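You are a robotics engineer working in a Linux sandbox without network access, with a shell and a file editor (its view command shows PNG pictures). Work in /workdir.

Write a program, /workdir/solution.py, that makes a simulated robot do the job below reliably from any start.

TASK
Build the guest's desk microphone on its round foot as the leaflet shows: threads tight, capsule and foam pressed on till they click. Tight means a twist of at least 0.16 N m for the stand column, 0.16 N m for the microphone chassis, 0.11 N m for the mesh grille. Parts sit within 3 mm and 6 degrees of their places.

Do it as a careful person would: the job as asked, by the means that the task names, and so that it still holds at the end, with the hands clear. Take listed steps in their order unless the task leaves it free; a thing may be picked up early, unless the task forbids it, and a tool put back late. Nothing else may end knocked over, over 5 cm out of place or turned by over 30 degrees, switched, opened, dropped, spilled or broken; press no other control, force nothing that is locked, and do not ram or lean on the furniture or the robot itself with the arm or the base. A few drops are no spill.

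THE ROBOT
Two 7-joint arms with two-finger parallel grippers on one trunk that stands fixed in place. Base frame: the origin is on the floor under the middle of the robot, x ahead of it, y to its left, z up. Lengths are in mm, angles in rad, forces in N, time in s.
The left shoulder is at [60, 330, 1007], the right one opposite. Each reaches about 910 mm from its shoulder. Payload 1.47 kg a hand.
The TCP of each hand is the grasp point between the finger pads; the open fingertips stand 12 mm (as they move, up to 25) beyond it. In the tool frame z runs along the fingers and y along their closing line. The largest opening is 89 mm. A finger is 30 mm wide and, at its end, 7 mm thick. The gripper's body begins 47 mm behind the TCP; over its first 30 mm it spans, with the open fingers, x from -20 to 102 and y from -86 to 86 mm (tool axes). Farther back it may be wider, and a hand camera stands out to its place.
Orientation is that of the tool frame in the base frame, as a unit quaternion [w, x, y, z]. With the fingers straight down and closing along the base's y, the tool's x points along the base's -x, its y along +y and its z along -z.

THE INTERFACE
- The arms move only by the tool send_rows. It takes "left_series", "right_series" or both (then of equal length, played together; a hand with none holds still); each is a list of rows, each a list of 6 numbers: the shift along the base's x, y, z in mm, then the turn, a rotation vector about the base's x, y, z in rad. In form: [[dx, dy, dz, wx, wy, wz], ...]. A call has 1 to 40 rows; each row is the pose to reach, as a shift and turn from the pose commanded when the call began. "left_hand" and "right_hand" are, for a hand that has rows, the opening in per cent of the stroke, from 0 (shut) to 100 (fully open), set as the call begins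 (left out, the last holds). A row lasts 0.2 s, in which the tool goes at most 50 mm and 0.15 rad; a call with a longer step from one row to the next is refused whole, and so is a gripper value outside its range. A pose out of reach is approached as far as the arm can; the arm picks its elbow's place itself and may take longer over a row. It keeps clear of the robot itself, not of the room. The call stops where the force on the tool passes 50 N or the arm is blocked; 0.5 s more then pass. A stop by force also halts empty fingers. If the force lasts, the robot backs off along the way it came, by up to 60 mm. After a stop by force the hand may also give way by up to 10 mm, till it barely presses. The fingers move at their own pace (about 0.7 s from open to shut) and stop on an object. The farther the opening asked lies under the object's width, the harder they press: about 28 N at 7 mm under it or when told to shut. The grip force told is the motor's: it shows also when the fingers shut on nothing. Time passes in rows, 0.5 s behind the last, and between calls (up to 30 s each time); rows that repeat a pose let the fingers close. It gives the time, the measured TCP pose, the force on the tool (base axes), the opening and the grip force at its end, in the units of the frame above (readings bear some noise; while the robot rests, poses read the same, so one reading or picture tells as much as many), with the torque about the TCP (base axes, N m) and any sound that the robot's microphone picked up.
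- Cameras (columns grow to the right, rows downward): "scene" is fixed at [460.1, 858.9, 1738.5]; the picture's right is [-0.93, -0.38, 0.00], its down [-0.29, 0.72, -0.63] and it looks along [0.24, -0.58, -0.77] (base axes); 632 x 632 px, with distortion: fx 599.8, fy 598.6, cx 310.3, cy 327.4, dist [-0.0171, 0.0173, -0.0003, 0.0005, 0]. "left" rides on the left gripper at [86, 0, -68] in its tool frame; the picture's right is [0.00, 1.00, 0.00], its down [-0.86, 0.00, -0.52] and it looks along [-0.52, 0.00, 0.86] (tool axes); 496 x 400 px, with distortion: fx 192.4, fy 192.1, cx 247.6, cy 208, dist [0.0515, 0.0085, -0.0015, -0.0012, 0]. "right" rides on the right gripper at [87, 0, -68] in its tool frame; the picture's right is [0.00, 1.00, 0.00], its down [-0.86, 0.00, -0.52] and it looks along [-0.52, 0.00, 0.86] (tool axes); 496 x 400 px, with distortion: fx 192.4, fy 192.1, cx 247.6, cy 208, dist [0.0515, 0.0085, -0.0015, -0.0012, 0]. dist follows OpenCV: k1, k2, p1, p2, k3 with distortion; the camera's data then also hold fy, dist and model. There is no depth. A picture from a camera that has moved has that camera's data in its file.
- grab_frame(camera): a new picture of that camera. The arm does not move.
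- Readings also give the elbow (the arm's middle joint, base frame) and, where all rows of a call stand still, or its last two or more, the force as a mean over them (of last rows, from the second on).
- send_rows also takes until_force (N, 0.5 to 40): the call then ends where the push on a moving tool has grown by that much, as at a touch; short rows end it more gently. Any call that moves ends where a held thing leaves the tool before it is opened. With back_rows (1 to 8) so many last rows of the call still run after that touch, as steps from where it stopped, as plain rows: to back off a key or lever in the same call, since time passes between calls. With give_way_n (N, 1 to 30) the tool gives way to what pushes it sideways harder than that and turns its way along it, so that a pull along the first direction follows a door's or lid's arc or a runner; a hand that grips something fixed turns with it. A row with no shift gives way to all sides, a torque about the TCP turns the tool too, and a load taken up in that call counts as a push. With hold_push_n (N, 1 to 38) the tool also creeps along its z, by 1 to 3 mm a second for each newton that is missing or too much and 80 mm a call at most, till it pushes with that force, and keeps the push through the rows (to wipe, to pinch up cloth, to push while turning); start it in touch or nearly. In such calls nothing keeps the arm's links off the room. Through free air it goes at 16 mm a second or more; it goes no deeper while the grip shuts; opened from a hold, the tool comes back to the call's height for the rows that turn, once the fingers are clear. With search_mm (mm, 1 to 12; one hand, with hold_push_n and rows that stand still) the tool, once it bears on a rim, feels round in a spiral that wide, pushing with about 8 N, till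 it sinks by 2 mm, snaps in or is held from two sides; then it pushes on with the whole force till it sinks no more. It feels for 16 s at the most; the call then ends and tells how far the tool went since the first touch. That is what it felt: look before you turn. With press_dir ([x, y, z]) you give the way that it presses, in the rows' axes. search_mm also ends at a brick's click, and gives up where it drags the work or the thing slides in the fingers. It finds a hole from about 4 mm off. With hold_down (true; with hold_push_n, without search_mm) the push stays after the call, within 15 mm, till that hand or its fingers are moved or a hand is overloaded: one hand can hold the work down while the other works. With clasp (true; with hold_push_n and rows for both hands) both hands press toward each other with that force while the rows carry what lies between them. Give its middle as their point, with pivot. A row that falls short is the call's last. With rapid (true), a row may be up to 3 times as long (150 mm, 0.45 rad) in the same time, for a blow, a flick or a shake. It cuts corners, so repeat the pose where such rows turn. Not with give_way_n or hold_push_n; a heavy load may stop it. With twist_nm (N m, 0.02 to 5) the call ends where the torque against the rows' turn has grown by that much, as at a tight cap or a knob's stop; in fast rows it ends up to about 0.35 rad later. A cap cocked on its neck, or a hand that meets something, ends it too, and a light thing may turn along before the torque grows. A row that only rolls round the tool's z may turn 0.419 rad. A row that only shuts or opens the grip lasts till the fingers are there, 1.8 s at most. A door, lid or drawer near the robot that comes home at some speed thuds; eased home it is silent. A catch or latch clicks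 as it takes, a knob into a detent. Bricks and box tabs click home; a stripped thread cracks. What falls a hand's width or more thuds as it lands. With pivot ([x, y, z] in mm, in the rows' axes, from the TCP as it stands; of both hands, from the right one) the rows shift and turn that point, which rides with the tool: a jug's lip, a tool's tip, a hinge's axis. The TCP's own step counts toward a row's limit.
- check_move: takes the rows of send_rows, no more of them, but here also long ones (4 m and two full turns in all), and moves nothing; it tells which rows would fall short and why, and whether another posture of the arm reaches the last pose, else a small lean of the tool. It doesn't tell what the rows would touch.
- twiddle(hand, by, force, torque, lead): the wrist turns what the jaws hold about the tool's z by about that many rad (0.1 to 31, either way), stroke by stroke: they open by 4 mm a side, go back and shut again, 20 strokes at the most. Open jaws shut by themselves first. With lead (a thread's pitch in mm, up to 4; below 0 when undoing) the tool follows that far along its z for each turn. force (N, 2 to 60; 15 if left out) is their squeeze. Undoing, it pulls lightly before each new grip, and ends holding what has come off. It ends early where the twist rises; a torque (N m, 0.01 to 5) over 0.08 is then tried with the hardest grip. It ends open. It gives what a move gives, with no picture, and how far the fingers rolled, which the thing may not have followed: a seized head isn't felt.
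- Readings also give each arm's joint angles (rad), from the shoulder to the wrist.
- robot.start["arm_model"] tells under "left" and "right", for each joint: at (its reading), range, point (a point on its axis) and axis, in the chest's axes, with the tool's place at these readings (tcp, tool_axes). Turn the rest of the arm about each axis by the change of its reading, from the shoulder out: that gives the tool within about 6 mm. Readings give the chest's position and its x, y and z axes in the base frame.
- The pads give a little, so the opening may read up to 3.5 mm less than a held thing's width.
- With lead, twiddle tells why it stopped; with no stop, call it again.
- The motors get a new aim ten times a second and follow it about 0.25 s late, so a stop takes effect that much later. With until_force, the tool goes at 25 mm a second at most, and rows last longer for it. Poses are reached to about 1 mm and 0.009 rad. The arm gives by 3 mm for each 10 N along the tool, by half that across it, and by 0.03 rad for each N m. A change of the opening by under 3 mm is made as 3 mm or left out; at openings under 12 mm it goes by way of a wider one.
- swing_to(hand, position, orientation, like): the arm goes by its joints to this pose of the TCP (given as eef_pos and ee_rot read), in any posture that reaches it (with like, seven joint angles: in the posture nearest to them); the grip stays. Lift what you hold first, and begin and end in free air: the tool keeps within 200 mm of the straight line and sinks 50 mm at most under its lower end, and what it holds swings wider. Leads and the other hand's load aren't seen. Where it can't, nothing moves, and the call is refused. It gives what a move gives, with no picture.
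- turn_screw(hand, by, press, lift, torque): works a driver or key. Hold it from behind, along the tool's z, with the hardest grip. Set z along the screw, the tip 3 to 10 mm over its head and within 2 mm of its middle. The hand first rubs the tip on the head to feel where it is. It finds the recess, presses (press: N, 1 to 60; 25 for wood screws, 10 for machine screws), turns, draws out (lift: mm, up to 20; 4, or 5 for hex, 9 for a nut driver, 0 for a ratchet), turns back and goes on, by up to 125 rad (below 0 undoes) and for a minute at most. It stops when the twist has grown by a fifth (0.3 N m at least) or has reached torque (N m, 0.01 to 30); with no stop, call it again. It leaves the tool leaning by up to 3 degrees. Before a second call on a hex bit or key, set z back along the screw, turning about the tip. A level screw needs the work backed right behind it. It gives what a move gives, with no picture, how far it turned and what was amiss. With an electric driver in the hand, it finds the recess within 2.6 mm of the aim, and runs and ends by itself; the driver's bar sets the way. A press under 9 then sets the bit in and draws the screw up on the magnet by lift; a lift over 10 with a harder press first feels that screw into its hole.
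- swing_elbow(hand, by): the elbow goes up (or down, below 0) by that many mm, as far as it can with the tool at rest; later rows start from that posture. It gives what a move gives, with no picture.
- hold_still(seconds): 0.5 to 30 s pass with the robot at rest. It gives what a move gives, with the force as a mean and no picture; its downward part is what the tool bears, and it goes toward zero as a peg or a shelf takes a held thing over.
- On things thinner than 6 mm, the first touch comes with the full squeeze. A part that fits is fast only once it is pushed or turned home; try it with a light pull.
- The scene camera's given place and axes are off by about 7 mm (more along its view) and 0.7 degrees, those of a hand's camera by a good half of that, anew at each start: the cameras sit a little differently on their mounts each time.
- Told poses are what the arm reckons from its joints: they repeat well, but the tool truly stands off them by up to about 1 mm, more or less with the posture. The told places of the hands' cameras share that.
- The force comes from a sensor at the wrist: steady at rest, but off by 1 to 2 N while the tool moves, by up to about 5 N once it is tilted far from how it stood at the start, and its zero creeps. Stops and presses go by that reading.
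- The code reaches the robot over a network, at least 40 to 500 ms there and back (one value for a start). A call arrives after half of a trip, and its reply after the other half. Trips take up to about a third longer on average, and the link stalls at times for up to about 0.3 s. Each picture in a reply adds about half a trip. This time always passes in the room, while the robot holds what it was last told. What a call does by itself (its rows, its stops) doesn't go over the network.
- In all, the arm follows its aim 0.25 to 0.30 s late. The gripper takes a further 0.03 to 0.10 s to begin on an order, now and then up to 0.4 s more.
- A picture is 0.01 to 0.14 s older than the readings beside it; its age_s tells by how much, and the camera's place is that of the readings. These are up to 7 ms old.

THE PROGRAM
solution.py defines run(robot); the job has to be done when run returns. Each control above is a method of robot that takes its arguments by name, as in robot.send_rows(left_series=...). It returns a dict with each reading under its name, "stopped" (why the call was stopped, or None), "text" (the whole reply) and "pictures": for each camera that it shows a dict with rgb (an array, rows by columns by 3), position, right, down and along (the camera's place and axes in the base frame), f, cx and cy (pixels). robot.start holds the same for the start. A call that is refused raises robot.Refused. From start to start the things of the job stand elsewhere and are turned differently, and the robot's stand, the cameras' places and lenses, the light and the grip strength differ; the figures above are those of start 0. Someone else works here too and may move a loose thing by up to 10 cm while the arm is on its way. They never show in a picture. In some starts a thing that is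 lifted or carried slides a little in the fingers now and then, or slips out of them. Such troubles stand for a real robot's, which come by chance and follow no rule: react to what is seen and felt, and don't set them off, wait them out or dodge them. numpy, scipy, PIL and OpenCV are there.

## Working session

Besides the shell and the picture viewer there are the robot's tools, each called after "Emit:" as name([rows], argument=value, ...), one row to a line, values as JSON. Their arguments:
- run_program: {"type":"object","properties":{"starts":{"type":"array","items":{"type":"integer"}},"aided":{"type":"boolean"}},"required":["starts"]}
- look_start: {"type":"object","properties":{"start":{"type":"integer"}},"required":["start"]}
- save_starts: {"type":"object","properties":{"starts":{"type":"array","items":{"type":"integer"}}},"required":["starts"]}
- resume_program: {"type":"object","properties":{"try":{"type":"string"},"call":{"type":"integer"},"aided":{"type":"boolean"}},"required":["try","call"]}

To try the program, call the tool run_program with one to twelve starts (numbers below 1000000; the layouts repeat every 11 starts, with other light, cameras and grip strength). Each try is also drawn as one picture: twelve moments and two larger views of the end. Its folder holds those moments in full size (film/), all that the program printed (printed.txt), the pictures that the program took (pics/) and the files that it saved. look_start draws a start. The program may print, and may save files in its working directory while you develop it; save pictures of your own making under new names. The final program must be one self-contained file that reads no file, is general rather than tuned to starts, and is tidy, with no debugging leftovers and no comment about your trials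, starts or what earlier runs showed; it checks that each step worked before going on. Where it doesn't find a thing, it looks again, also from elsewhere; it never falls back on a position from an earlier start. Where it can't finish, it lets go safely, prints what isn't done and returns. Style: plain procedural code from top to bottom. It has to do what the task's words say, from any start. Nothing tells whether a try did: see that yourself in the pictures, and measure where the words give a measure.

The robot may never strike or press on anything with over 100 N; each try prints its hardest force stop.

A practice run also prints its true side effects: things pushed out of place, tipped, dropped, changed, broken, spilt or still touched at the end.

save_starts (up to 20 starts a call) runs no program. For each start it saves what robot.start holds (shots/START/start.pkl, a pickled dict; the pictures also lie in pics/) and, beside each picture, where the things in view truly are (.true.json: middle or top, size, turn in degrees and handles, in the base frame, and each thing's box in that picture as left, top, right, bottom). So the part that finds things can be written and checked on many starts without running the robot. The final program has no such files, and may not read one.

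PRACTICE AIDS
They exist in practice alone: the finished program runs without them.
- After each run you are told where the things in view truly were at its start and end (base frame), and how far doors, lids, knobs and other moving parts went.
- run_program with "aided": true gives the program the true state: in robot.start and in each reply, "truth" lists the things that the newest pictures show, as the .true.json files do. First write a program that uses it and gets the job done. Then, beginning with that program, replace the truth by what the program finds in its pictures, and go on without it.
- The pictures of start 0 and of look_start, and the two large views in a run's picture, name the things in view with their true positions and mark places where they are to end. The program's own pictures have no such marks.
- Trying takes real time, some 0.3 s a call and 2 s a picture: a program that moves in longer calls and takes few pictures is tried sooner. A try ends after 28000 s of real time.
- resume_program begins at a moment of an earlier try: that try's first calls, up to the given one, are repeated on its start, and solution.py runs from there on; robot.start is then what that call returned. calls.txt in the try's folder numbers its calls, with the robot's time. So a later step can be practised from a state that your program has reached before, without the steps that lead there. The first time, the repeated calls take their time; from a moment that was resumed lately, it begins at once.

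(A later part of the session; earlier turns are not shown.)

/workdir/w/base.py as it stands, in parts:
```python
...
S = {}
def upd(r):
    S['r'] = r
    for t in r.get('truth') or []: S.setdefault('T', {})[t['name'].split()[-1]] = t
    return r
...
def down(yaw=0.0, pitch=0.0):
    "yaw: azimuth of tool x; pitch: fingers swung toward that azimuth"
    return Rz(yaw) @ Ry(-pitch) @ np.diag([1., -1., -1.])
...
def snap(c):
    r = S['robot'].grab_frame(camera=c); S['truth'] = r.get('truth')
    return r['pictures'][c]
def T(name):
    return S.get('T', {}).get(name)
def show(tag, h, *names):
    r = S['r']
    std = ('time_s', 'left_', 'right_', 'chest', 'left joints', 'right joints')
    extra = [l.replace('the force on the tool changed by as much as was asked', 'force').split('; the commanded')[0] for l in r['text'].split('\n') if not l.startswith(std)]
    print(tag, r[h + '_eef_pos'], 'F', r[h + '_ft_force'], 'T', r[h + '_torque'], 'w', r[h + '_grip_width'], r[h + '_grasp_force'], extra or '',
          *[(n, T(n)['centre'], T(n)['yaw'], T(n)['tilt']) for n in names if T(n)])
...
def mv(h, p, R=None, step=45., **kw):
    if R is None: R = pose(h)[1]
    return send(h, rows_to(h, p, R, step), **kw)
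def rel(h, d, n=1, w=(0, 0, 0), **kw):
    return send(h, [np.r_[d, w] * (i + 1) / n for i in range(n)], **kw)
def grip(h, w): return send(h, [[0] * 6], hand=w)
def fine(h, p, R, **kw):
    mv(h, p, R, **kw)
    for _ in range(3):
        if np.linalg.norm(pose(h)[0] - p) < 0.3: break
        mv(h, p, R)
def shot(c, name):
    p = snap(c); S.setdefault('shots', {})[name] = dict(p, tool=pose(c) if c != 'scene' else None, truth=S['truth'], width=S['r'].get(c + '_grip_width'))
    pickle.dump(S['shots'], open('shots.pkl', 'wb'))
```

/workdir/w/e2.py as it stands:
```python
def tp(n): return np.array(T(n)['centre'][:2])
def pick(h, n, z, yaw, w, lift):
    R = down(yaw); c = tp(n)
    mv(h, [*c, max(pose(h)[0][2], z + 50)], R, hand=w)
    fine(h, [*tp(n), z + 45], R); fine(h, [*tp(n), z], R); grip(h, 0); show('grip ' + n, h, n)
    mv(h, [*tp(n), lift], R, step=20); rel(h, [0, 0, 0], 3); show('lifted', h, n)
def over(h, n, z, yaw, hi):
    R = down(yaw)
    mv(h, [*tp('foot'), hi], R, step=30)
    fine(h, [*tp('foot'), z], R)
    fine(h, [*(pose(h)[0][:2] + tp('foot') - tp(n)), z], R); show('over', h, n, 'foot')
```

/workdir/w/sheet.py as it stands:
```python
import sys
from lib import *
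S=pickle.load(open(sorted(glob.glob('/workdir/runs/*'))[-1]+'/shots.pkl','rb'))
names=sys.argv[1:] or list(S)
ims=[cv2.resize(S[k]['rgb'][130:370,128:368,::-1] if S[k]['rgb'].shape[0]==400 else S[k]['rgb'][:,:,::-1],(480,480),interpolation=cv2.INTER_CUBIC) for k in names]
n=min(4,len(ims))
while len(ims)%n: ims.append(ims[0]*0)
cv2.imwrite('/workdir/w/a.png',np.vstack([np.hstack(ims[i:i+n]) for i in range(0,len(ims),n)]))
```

View /workdir/w/a.png

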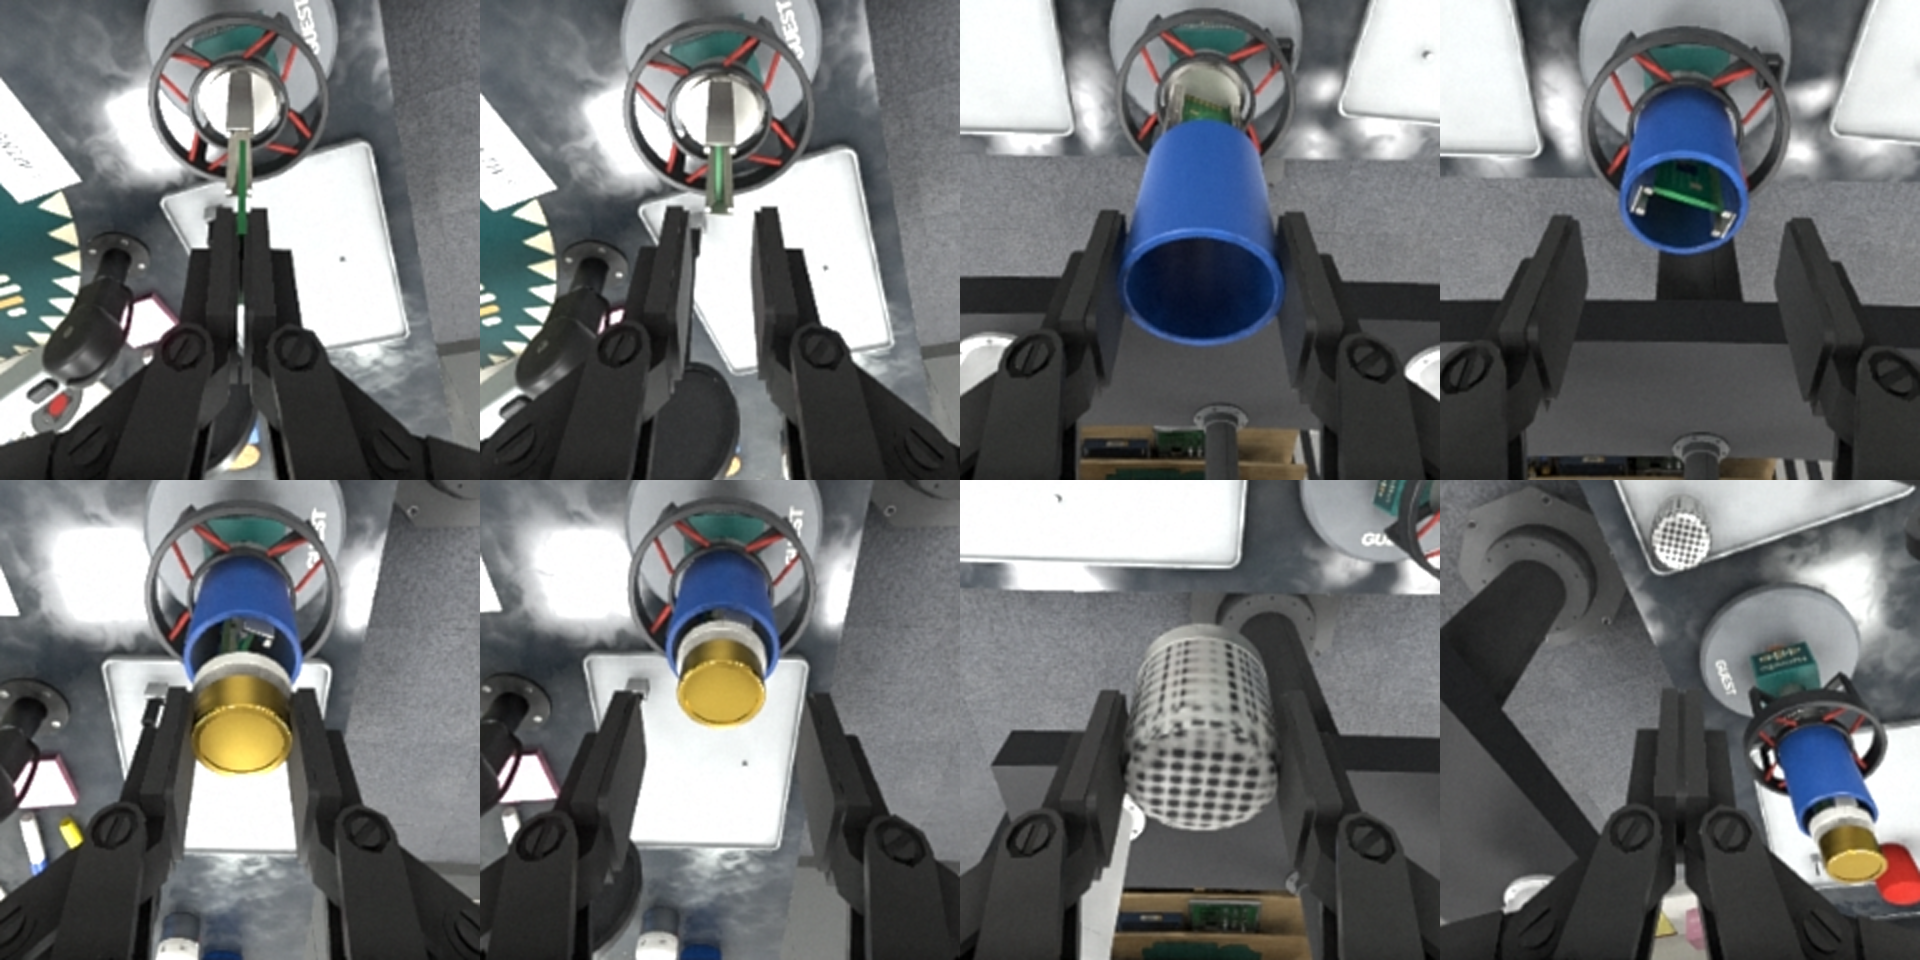

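```bash
cd /workdir
cat > w/e1.py <<'E'
def run(robot):
    S['robot'] = robot; upd(robot.start)
    h = 'right'
    mv(h, [600, -250, 1000], down(0)); snap(h); rel(h, [0, 0, 0])
    pick(h, 'grille', 802, 0, 70, 1025)
    over(h, 'grille', 1020, 0, 1025); shot(h, 'g0')
    rel(h, [0, 0, -45], 25, until_force=3); show('down', h, 'grille')
    for i in range(9):
        if i: grip(h, 60); rel(h, [0, 0, 0], 8, w=(0, 0, np.pi)); grip(h, 0)
        r = rel(h, [0, 0, -.5], 12, w=(0, 0, -np.pi if i else -np.pi / 2), twist_nm=.06); show('turn', h, 'grille')
        if r['stopped']: break
    for i in range(14):
        r = rel(h, [0, 0, 0], 1, w=(0, 0, -.03)); print(r['right_torque'][2], [T(n)['yaw'] for n in ('grille', 'sleeve', 'chassis', 'foot')])
        if abs(r['right_torque'][2]) > .2: break
    grip(h, 62); rel(h, [0, 0, 40], 2); shot(h, 'g1'); print(S['r']['right_joint angles'])
    mv(h, [600, -350, 1025], down(0)); snap(h); rel(h, [0, 0, 0])
    pick(h, 'windscreen', 802, 0, 80, 1045)
    over(h, 'windscreen', 1040, 0, 1045); shot(h, 'f0')
    rel(h, [0, 0, -55], 25, until_force=3); show('down', h, 'windscreen')
    for i in range(12):
        r = rel(h, [0, 0, -2], 2); print(r[h + '_eef_pos'][2], r[h + '_ft_force'], T('windscreen')['centre'][2], r.get('heard'))
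        if r[h + '_ft_force'][2] > 26 or r.get('heard'): break
    grip(h, 75); rel(h, [0, 0, 60], 2); show('let', h, 'windscreen'); shot(h, 'f1')
    mv(h, [450, -350, 1040], down(0)); shot('scene', 's')
E
cat w/base.py w/e2.py w/e1.py > solution.py
```

```text
(no output)
```

Emit:
resume_program(try="012_start7", call=284, aided=true)

```text
start 7: the program ran to its end; ended at 677 s after 99 calls; force stops 0; side effects: none; picture: runs/013_start7/film.png
truly, at the start (base frame, mm): damper ring middle [506.0, 204.0, 759.0], turned -91.0 degrees; logo cube middle [508.0, 414.0, 772.0], turned -91.0 degrees; shock mount middle [602.0, 373.0, 775.0], turned -91.0 degrees; preamp board middle [508.0, -350.0, 781.0], turned -96.0 degrees; body sleeve middle [517.0, -250.0, 786.0], turned -96.0 degrees; pop screen middle [620.0, 196.0, 868.0], turned -91.0 degrees; stand column middle [507.0, 309.0, 795.0], turned -91.0 degrees; microphone chassis middle [527.0, -151.0, 798.0], turned -96.0 degrees; microphone capsule middle [627.0, -161.0, 769.0], turned -96.0 degrees; mesh grille middle [616.0, -260.0, 779.0], turned -96.0 degrees; foam windscreen middle [606.0, -360.0, 781.0], turned -96.0 degrees; microphone parts tray middle [567.0, -255.0, 758.0], turned -96.0 degrees; stand parts tray middle [562.0, 313.0, 762.0], turned -91.0 degrees; round stand foot middle [620.0, 50.0, 772.0], turned -90.0 degrees; host boom swivel middle [764.0, -137.0, 847.0], turned to -0.0 degrees (shut 0.0, open 40.0); guest boom swivel middle [754.0, 221.0, 847.0], turned to -0.0 degrees (shut 0.0, open 40.0)
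truly, at the end (base frame, mm): damper ring middle [535.0, 34.0, 775.0], turned -91.0 degrees; logo cube middle [536.0, 33.0, 798.0], turned -91.0 degrees; shock mount middle [536.0, 33.0, 863.0], turned -98.0 degrees; stand column middle [536.0, 33.0, 821.0], turned -104.0 degrees; microphone chassis middle [536.0, 33.0, 894.0], turned -109.0 degrees; stand parts tray middle [562.0, 313.0, 762.0], turned -91.0 degrees; microphone parts tray middle [567.0, -255.0, 758.0], turned -96.0 degrees; guest fader middle [590.0, -585.0, 788.0], slid to 60.0 (shut 0.0, open 60.0); guest mute button middle [622.0, -585.0, 783.0], slid to -0.0 (shut 0.0, open 2.0); host fader middle [590.0, -635.0, 788.0], slid to 60.0 (shut 0.0, open 60.0); dial middle [630.0, 680.0, 798.0], turned to 0.0 degrees (shut 0.0, open 355.0); host mute button middle [622.0, -635.0, 783.0], slid to -0.0 (shut 0.0, open 2.0); guest boom swivel middle [754.0, 221.0, 847.0], turned to -0.0 degrees (shut 0.0, open 40.0); music fader middle [530.0, -685.0, 788.0], slid to 0.0 (shut 0.0, open 60.0); kitchen timer middle [630.0, 680.0, 767.0], turned -80.0 degrees; highlighter middle [752.0, 469.0, 758.0], turned 8.0 degrees
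truly, parts that move: host boom swivel turns from 0 (shut) to 40 (open) degrees: -0 at the start, -0 to -0 on the way, -0 at the end; guest boom swivel turns from 0 (shut) to 40 (open) degrees: -0 at the start, -0 to -0 on the way, -0 at the end; dial turns from 0 (shut) to 355 (open) degrees: 0 at the start, 0 to 0 on the way, 0 at the end; host boom arm turns from 0 (shut) to 45 (open) degrees: -0 at the start, -0 to -0 on the way, -0 at the end; guest fader slides from 0 (shut) to 60 (open) mm: 60 at the start, 60 to 60 on the way, 60 at the end; guest mute button slides from 0 (shut) to 2 (open) mm: -0 at the start, -0 to -0 on the way, -0 at the end; guest gain knob turns from 0 (shut) to 270 (open) degrees: 135 at the start, 135 to 135 on the way, 135 at the end; host fader slides from 0 (shut) to 60 (open) mm: 60 at the start, 60 to 60 on the way, 60 at the end
ow 21 (right hand): force'] ('grille', [535.0, 33.0, 962.0], -100.0, 0)
turn [535.6, 32.0, 984.8] F [-2.0, -2.3, 0.2] T [-0.05, 0.07, 0.03] w 47.1 25.7  ('grille', [536.0, 33.0, 962.0], 170.0, 0)
turn [535.7, 32.1, 983.6] F [-1.1, -1.8, 0.4] T [-0.14, 0.26, 0.02] w 47.1 27.1  ('grille', [535.0, 33.0, 961.0], -11.0, 0)
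turn [535.5, 32.3, 983.7] F [0.0, 0.2, -0.2] T [-0.04, 0.05, 0.03] w 47.1 26.2  ('grille', [535.0, 33.0, 961.0], 169.0, 0)
turn [535.7, 32.3, 983.5] F [-2.3, -2.0, 0.0] T [-0.01, 0.02, 0.01] w 47.1 26.2  ('grille', [536.0, 33.0, 960.0], -11.0, 0)
turn [535.6, 32.0, 982.7] F [-2.2, -2.6, 0.2] T [-0.01, 0.05, 0.02] w 46.7 26.9  ('grille', [536.0, 33.0, 960.0], 168.0, 0)
turn [535.6, 32.1, 982.4] F [-2.0, -2.1, 0.1] T [0.01, 0.04, 0.03] w 46.7 27.3  ('grille', [536.0, 33.0, 959.0], -13.0, 0)
turn [536.1, 32.4, 982.8] F [0.3, 1.0, 1.3] T [-0.07, 0.04, -0.05] w 46.7 26.8 ['stopped in row 8 (right hand): the torque grew by the amount asked'] ('grille', [536.0, 33.0, 959.0], -108.0, 0)
0.13 [-109.0, -84.0, -99.0, -90.0]
0.13 [-111.0, -86.0, -101.0, -90.0]
0.14 [-113.0, -88.0, -102.0, -90.0]
0.14 [-115.0, -90.0, -104.0, -90.0]
0.16 [-116.0, -91.0, -105.0, -90.0]
0.19 [-118.0, -93.0, -107.0, -90.0]
0.21 [-119.0, -94.0, -108.0, -90.0]
[0.258, 0.487, 0.553, 1.297, -0.253, 1.424, 1.091]
grip windscreen [607.5, -360.3, 804.0] F [-1.2, 0.6, 4.5] T [-0.04, 0.13, 0.0] w 35.6 23.1  ('windscreen', [607.0, -360.0, 781.0], -97.0, 0)
lifted [606.3, -360.2, 1043.5] F [0.5, 0.6, -0.3] T [-0.08, 0.07, 0.0] w 35.6 22.1  ('windscreen', [606.0, -359.0, 1021.0], -97.0, 0)
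over [535.7, 32.5, 1040.4] F [0.5, 0.3, -0.3] T [-0.04, 0.08, 0.0] w 35.6 22.5  ('windscreen', [535.0, 33.0, 1017.0], -97.0, 0) ('foot', [535.0, 33.0, 772.0], -90.0, 0)
down [535.7, 32.4, 1033.8] F [0.6, 0.2, 0.4] T [-0.03, 0.1, 0.01] w 35.6 22.1 ['stopped in row 6 (right hand): force'] ('windscreen', [534.0, 33.0, 1011.0], -98.0, 0)
1033.7 [0.2, -0.3, 3.1] 1011.0 None
1033.7 [-0.3, -0.9, 5.9] 1011.0 None
1033.7 [-0.6, -1.2, 8.5] 1011.0 None
1033.7 [-0.9, -1.5, 11.1] 1011.0 None
1033.6 [-0.9, -1.9, 13.8] 1011.0 None
1033.6 [-0.4, -1.6, 15.7] 1011.0 None
1033.4 [-0.9, -2.1, 18.4] 1011.0 None
1033.0 [-1.3, -2.8, 20.5] 1011.0 None
1032.1 [-1.5, -2.7, 20.9] 1011.0 None
1029.5 [-0.1, -0.9, 19.7] 1011.0 None
1029.2 [-0.2, -1.4, 21.5] 1011.0 None
1028.7 [-0.8, -2.2, 23.9] 1011.0 None
let [535.3, 31.9, 1069.8] F [0.5, 0.2, -0.3] T [-0.02, 0.07, 0.0] w 74.3 0.0  ('windscreen', [534.0, 41.0, 999.0], -102.0, 17)
```

```bash
cd /workdir/w; python3 sheet.py g0 g1 f0 f1; grep grab $(ls -d ../runs/* | tail -1)/calls.txt | tail -n 7| tr '\n' ';'; head -c -2400 $(ls -d ../runs/* | tail -1)/printed.txt
```

```text
286 529.3 s grab_frame;306 555.4 s grab_frame;342 624.7 s grab_frame;344 627.9 s grab_frame;365 654.7 s grab_frame;381 673.6 s grab_frame;383 676.4 s grab_frame;grip grille [616.6, -260.1, 802.3] F [0.2, 0.4, -0.4] T [-0.06, 0.03, 0.0] w 47.6 27.3  ('grille', [617.0, -260.0, 779.0], -96.0, 0)
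lifted [617.0, -259.6, 1025.0] F [0.4, 0.3, -0.8] T [-0.03, 0.06, 0.0] w 47.6 27.0  ('grille', [617.0, -259.0, 1002.0], -95.0, 1)
over [536.2, 32.5, 1019.9] F [0.5, 0.1, -0.7] T [0.0, 0.09, 0.01] w 47.1 25.6  ('grille', [536.0, 34.0, 997.0], -99.0, 1) ('foot', [535.0, 33.0, 772.0], -90.0, 0)
down [535.8, 32.2, 985.2] F [0.8, 0.9, 0.0] T [-0.21, 0.09, 0.0] w 47.1 25.3 ['stopped in row 21 (right hand): force'] ('grille', [535.0, 33.0, 962.0], -100.0, 0)
turn [535.6, 32.0, 984.8] F 
```

View /workdir/w/a.png

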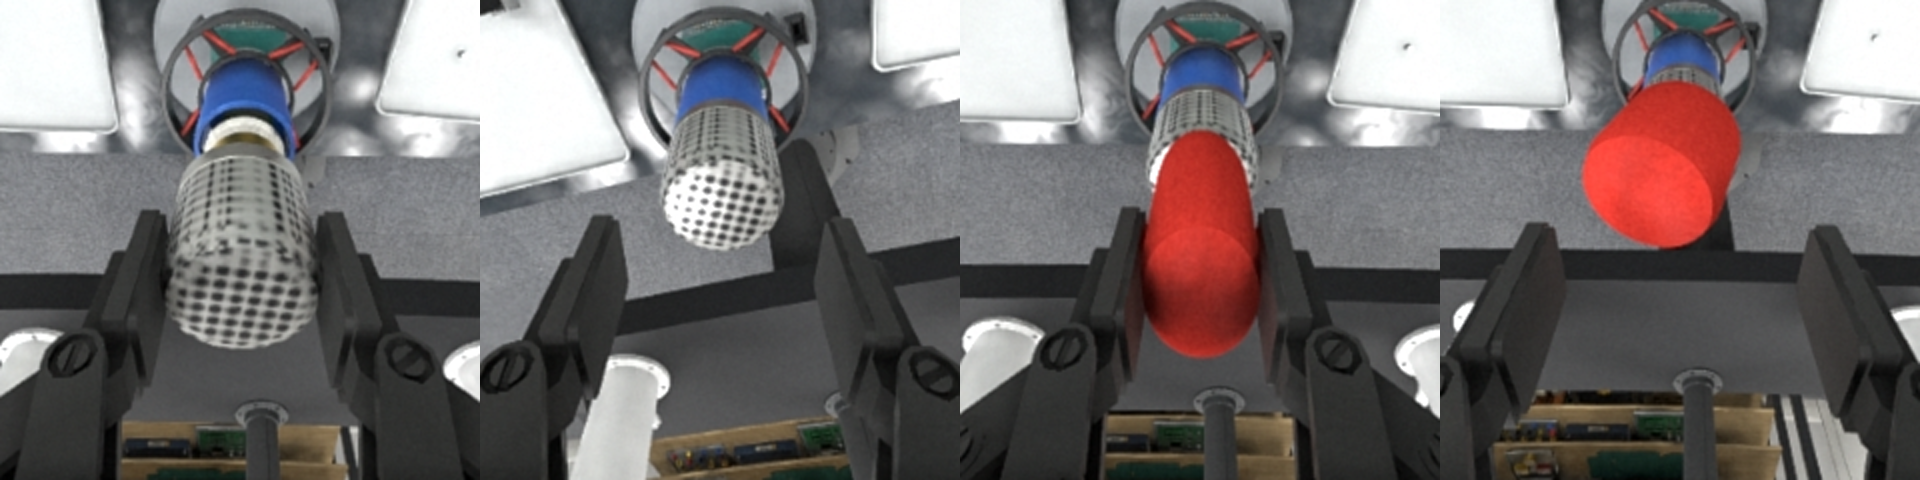

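```bash
cd /workdir
cat > w/e1.py <<'E'
def run(robot):
    S['robot'] = robot; upd(robot.start)
    h = 'right'
    mv(h, [600, -250, 1000], down(0)); snap(h); rel(h, [0, 0, 0])
    pick(h, 'grille', 802, 0, 70, 1025)
    over(h, 'grille', 1020, 2.8, 1025); print(S['r']['right_joint angles'])
    rel(h, [0, 0, -45], 15, until_force=3); show('down', h, 'grille')
    for i in range(4):
        if i: grip(h, 60); rel(h, [0, 0, 0], 12, w=(0, 0, 4.65)); grip(h, 0)
        t = S['r']['time_s']; r = rel(h, [0, 0, -.7], 12, w=(0, 0, -4.65)); show('turn', h, 'grille'); print(S['r']['right_joint angles'], r['time_s'] - t)
    for i in range(24):
        r = rel(h, [0, 0, 0], 1, w=(0, 0, -.04)); print(r['right_torque'][2], [T(n)['yaw'] for n in ('grille', 'chassis', 'foot')], r.get('heard'))
        if abs(r['right_torque'][2]) > .55: break
    grip(h, 62); rel(h, [0, 0, 40], 2)
    mv(h, [600, -350, 1025], down(0)); snap(h); rel(h, [0, 0, 0])
    n = 'windscreen'; R = down(0)
    mv(h, [*tp(n), 850], R, hand=80); fine(h, [*tp(n), 810], R)
    for w in (60, 56):
        grip(h, w); show('grip', h, n)
    mv(h, [*tp(n), 1050], R, step=20)
    over(h, 'windscreen', 1047, 0, 1050); shot(h, 'f0')
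    rel(h, [0, 0, -55], 25, until_force=3); show('down', h, 'windscreen')
    grip(h, 75); show('let', h, 'windscreen'); mv(h, [*tp('foot'), 1060], R); shot(h, 'f1'); grip(h, 14)
    rel(h, [0, 0, -55], 25, until_force=3); show('down', h, 'windscreen')
    for i in range(12):
        r = rel(h, [0, 0, -2], 2); print(r[h + '_eef_pos'][2], r[h + '_ft_force'], T('windscreen')['centre'][2], r.get('heard'))
        if r[h + '_ft_force'][2] > 26 or 'heard' in r['text']: break
    rel(h, [0, 0, 60], 2); show('let', h, 'windscreen'); shot(h, 'f2')
    mv(h, [450, -350, 1040], down(0)); snap('scene'); rel(h, [0, 0, 0])
    h = 'left'; c = tp('screen'); R = down(-.02, .65); f = tp('foot')
    mv(h, [c[0] - 20, c[1] + 130, 900], down(-1.57, 1.0)); shot(h, 'p0')
    mv(h, [c[0] - 20, c[1] + 90, 800], down(-1.57, 1.0)); shot(h, 'p1')
    mv(h, [c[0] - 20, c[1] + 130, 1030], down(-1.57, 1.0))
    mv(h, [c[0] - 20, c[1] + 20, 1030], R, hand=40); shot(h, 'p2')
    fine(h, [c[0] - 50, c[1], 1020], R); fine(h, [c[0] - 19, c[1], 969], R); grip(h, 0); show('grip', h, 'screen')
    rel(h, [0, 0, 50], 10); show('lift', h, 'screen'); shot(h, 'p3')
    for p in ([f[0] + 70, f[1] + 60], [f[0] + 70, f[1] - 75], [f[0] - 19, f[1] - 75], [f[0] - 19, f[1] - 60]):
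        mv(h, [*p, 1019], R, step=15); show('carry', h, 'screen')
    mv('right', [f[0], f[1] - 200, 900], down(-1.57)); mv('right', [f[0], f[1] - 125, 800], down(-1.57, -.3)); shot('right', 'p4'); shot('scene', 's')
E
cat w/base.py w/e2.py w/e1.py > solution.py
```

```text
(no output)
```

Emit:
resume_program(try="012_start7", call=284, aided=true)

```text
start 7: the program ran to its end; ended at 709 s after 129 calls; force stops 0; side effects: mic screen is still touched; picture: runs/014_start7/film.png
truly, at the start (base frame, mm): damper ring middle [506.0, 204.0, 759.0], turned -91.0 degrees; logo cube middle [508.0, 414.0, 772.0], turned -91.0 degrees; shock mount middle [602.0, 373.0, 775.0], turned -91.0 degrees; preamp board middle [508.0, -350.0, 781.0], turned -96.0 degrees; body sleeve middle [517.0, -250.0, 786.0], turned -96.0 degrees; pop screen middle [620.0, 196.0, 868.0], turned -91.0 degrees; stand column middle [507.0, 309.0, 795.0], turned -91.0 degrees; microphone chassis middle [527.0, -151.0, 798.0], turned -96.0 degrees; microphone capsule middle [627.0, -161.0, 769.0], turned -96.0 degrees; mesh grille middle [616.0, -260.0, 779.0], turned -96.0 degrees; foam windscreen middle [606.0, -360.0, 781.0], turned -96.0 degrees; microphone parts tray middle [567.0, -255.0, 758.0], turned -96.0 degrees; stand parts tray middle [562.0, 313.0, 762.0], turned -91.0 degrees; round stand foot middle [620.0, 50.0, 772.0], turned -90.0 degrees; host boom swivel middle [764.0, -137.0, 847.0], turned to -0.0 degrees (shut 0.0, open 40.0); guest boom swivel middle [754.0, 221.0, 847.0], turned to -0.0 degrees (shut 0.0, open 40.0)
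truly, at the end (base frame, mm): damper ring middle [534.0, 34.0, 775.0], turned -91.0 degrees; logo cube middle [535.0, 33.0, 798.0], turned -91.0 degrees; shock mount middle [535.0, 33.0, 863.0], turned -100.0 degrees; body sleeve middle [534.0, 34.0, 902.0], turned -103.0 degrees; pop screen middle [534.0, -27.0, 913.0], turned -91.0 degrees; stand column middle [535.0, 33.0, 821.0], turned -105.0 degrees; microphone chassis middle [535.0, 33.0, 894.0], turned -116.0 degrees; foam windscreen middle [535.0, 33.0, 967.0], turned -95.0 degrees; round stand foot middle [535.0, 33.0, 772.0], turned -90.0 degrees; microphone parts tray middle [567.0, -255.0, 758.0], turned -96.0 degrees; host boom swivel middle [764.0, -137.0, 847.0], turned to -0.0 degrees (shut 0.0, open 40.0); binder clip middle [760.0, -240.0, 758.0], turned -70.0 degrees; index card middle [780.0, 50.0, 750.0], its own corners [[739.0, 111.0, 750.0], [745.0, -16.0, 750.0], [821.0, -12.0, 750.0], [815.0, 115.0, 750.0]], 100% lying open; pen middle [830.0, -310.0, 755.0], turned -86.0 degrees; guest boom swivel middle [754.0, 221.0, 847.0], turned to -0.0 degrees (shut 0.0, open 40.0); stand parts tray middle [562.0, 314.0, 762.0], turned -91.0 degrees
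truly, parts that move: host boom swivel turns from 0 (shut) to 40 (open) degrees: -0 at the start, -0 to -0 on the way, -0 at the end; guest boom swivel turns from 0 (shut) to 40 (open) degrees: -0 at the start, -0 to -0 on the way, -0 at the end; dial turns from 0 (shut) to 355 (open) degrees: 0 at the start, 0 to 0 on the way, 0 at the end; guest fader slides from 0 (shut) to 60 (open) mm: 60 at the start, 60 to 60 on the way, 60 at the end; guest mute button slides from 0 (shut) to 2 (open) mm: -0 at the start, -0 to -0 on the way, -0 at the end; guest gain knob turns from 0 (shut) to 270 (open) degrees: 135 at the start, 135 to 135 on the way, 135 at the end; host fader slides from 0 (shut) to 60 (open) mm: 60 at the start, 60 to 60 on the way, 60 at the end; host boom arm turns from 0 (shut) to 45 (open) degrees: -0 at the start, -0 to -0 on the way, -0 at the end
0] None
0.21 [47.0, -111.0, -90.0] None
0.3 [45.0, -112.0, -90.0] None
0.28 [43.0, -112.0, -90.0] None
0.22 [42.0, -113.0, -90.0] None
0.23 [42.0, -113.0, -90.0] None
0.23 [41.0, -114.0, -90.0] None
0.27 [41.0, -114.0, -90.0] None
0.25 [40.0, -114.0, -90.0] None
0.3 [38.0, -115.0, -90.0] None
0.31 [36.0, -115.0, -90.0] None
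0.34 [34.0, -116.0, -90.0] None
grip [607.5, -359.5, 809.7] F [0.4, 0.3, -0.2] T [-0.03, 0.05, 0.01] w 60.0 0.1  ('windscreen', [607.0, -359.0, 781.0], -96.0, 0)
grip [607.5, -359.6, 810.1] F [0.5, 0.4, 0.7] T [-0.03, 0.09, 0.01] w 56.4 1.9  ('windscreen', [607.0, -359.0, 781.0], -96.0, 0)
over [536.4, 32.6, 1046.9] F [0.3, 0.1, -0.2] T [-0.02, 0.04, 0.0] w 56.4 1.1  ('windscreen', [535.0, 34.0, 1018.0], -96.0, 1) ('foot', [535.0, 33.0, 772.0], -90.0, 0)
down [536.5, 32.2, 995.6] F [0.7, 0.9, -1.4] T [-0.18, 0.02, 0.01] w 58.9 8.4 ['heard: snap', 'stopped in row 25 (right hand): force'] ('windscreen', [535.0, 33.0, 967.0], -96.0, 0)
let [536.5, 32.3, 996.5] F [0.2, 0.2, -0.1] T [-0.02, 0.02, 0.01] w 75.2 0.0  ('windscreen', [535.0, 33.0, 967.0], -96.0, 0)
down [535.0, 32.7, 1018.2] F [0.4, 0.1, 0.7] T [-0.05, 0.07, 0.0] w 13.6 0.1 ['stopped in row 22 (right hand): force'] ('windscreen', [535.0, 33.0, 967.0], -96.0, 0)
1018.2 [0.2, 0.3, 3.5] 967.0 None
1018.2 [-0.7, -0.1, 6.1] 967.0 None
1018.2 [-1.3, -0.3, 8.9] 967.0 None
1018.2 [-1.9, -0.7, 11.9] 967.0 None
1018.1 [-2.3, -0.9, 14.5] 967.0 None
1018.1 [-2.9, -1.3, 17.1] 967.0 None
1017.9 [-3.6, -1.6, 20.0] 967.0 None
1017.9 [-4.6, -1.9, 22.9] 967.0 None
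1017.9 [-5.1, -2.4, 25.8] 967.0 None
1017.9 [-4.3, -2.9, 27.7] 967.0 None
let [534.7, 32.8, 1058.1] F [0.7, 0.3, -0.2] T [-0.03, 0.1, 0.01] w 13.6 0.1  ('windscreen', [535.0, 33.0, 967.0], -95.0, 0)
grip [602.4, 196.7, 969.3] F [0.3, -1.0, -0.5] T [-0.15, -0.01, -0.01] w 9.2 26.8  ('screen', [621.0, 195.0, 868.0], -91.0, 1)
lift [602.0, 197.3, 1019.1] F [0.2, -0.2, -1.0] T [0.05, 0.02, 0.0] w 9.2 26.7  ('screen', [620.0, 197.0, 918.0], -91.0, 0)
carry [604.7, 91.9, 1019.4] F [0.0, -0.4, -1.2] T [0.07, -0.01, 0.03] w 9.2 26.6  ('screen', [622.0, 91.0, 913.0], -91.0, 1)
carry [605.3, -41.2, 1018.8] F [0.1, 0.0, -1.0] T [0.02, 0.01, -0.01] w 9.2 26.8  ('screen', [623.0, -41.0, 912.0], -91.0, 1)
carry [515.5, -41.6, 1018.8] F [0.0, -0.2, -0.9] T [0.06, 0.02, 0.02] w 9.2 27.5  ('screen', [533.0, -42.0, 912.0], -91.0, 1)
carry [516.6, -27.3, 1019.6] F [0.1, 0.0, -0.7] T [0.03, 0.04, 0.0] w 9.2 26.5  ('screen', [534.0, -27.0, 913.0], -91.0, 1)
```

```bash
cd /workdir/w; python3 -c "
from lib import *
S=pickle.load(open(sorted(glob.glob('/workdir/runs/*'))[-1]+'/shots.pkl','rb'))
ims=[cv2.resize(S[k]['rgb'][:,:,::-1],(620,500),interpolation=cv2.INTER_CUBIC) for k in 'f2 p0 p1 p2 p3 p4'.split()]
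cv2.imwrite('a.png',np.vstack([np.hstack(ims[:3]),np.hstack(ims[3:])]))"; grep grab $(ls -d ../runs/* | tail -1)/calls.txt | tail -n 7| tr '\n' ';'; head -c -1900 $(ls -d ../runs/* | tail -1)/printed.txt
```

```text
386 671.9 s grab_frame;389 676.1 s grab_frame;391 678.5 s grab_frame;394 684.1 s grab_frame;405 696.1 s grab_frame;412 708.2 s grab_frame;413 708.5 s grab_frame;grip grille [617.3, -260.4, 801.8] F [0.6, 0.0, -0.2] T [-0.01, 0.06, 0.01] w 47.6 26.0  ('grille', [617.0, -260.0, 779.0], -96.0, 0)
lifted [617.2, -259.9, 1025.2] F [0.5, 0.3, -0.8] T [-0.03, 0.08, 0.0] w 47.6 27.3  ('grille', [616.0, -259.0, 1002.0], -95.0, 0)
over [533.9, 32.2, 1020.0] F [0.2, 0.3, -0.6] T [-0.04, 0.04, 0.0] w 47.6 26.8  ('grille', [535.0, 33.0, 997.0], 65.0, 0) ('foot', [535.0, 33.0, 772.0], -90.0, 0)
[-0.026, 0.641, 1.038, 1.295, -0.543, 1.497, -1.841]
down [534.3, 32.7, 984.7] F [0.6, 1.1, 0.3] T [-0.08, 0.06, 0.0] w 47.6 26.9 ['stopped in row 13 (right hand): force'] ('grille', [535.0, 33.0, 962.0], 64.0, 0)
turn [534.8, 31.1, 983.8] F [3.4, -0.4, -1.4] T [-0.01, 0.08, 0.01] w 47.6 27.1  ('grille', [535.0, 33.0, 961.0], 158.0, 0)
[0.475, 0.438, 0.229, 1.424, -0.099, 1.29, 2.562] 3.099999999999909
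turn [534.7, 30.8, 983.7] F [2.1, -2.2, 0.4] T [-0.08, 0.15, 0.02] w 48.1 26.2  ('grille', [535.0, 33.0, 960.0], -109.0, 0)
[0.475, 0.438, 0.229, 1.424, -0.098, 1.292, 2.564] 3.099999999999909
turn [534.8, 31.2, 982.5] F [2.7, -1.6, -0.3] T [0.0, 0.09, 0.03] w 48.1 26.2  ('grille', [535.0, 33.0, 960.0], -15.0, 0)
[0.485, 0.438, 0.215, 1.424, -0.094, 1.288, 2.56] 3.099999999999909
turn [534.6, 31.5, 982.2] F [2.4, -1.0, 0.8] T [0.03, 0.06, 0.02] w 47.6 27.0  ('grille', [535.0, 33.0, 959.0], 78.0, 0)
[0.45, 0.442, 0.262, 1.426, -0.115, 1.29, 2.574] 3.3999999999999773
0.02 [76.0, -110.0, -90.0] None
0.02 [74.0, -110.0, -90.0] None
0.02 [72.0, -110.0, -90.0] None
0.03 [69.0, -110.0, -90.0] None
0.04 [67.0, -110.0, -90.0] None
0.07 [65.0, -110.0, -90.0] None
0.1 [63.0, -110.0, -90.0] None
0.12 [60.0, -110.0, -90.0] None
0.16 [58.0, -110.0, -90.0] None
0.14 [56.0, -110.0, -90.0] None
0.19 [54.0, -110.0, -90.0] None
0.18 [51.0, -111.0, -90.0] None
0.2 [49.0, -111.0, -90.0] None
0.21 [47.0, -111.0, -90.0] None
0.3 [45.0, -112.0, -90.0] None
0.28 [43.0, -112.0, -90.0] None
0.22 [42.0, -113.0, -90.0] None
0.23 [42.0, -113.0, -90.0] None
0.23 [41.0, -114.0, -90.0] None
0.27 [41.0, -114.0, -90.0] None
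0.25 [40.0, -114.0, -90.0] None
0.3 [38.0, -115.0, -90.0] None
0.31 [36.0, -115.0, -90.0] None
0.34 [34.0, -116.0, -90.0] None
grip [607.5, -359.5, 809.7] F [0.4, 0.3, -0.2] T [-0.03, 0.05, 0.01] w 60.0 0.1  ('windscreen', [607.0, -359.0, 781.0], -96.0, 0)
grip [607.5, -359.6, 810.1] F [0.5, 0.4, 0.7] T [-0.03, 0.09, 0.01] w 56.4 1.9  ('windscreen', [607.0, -359.0, 7
```

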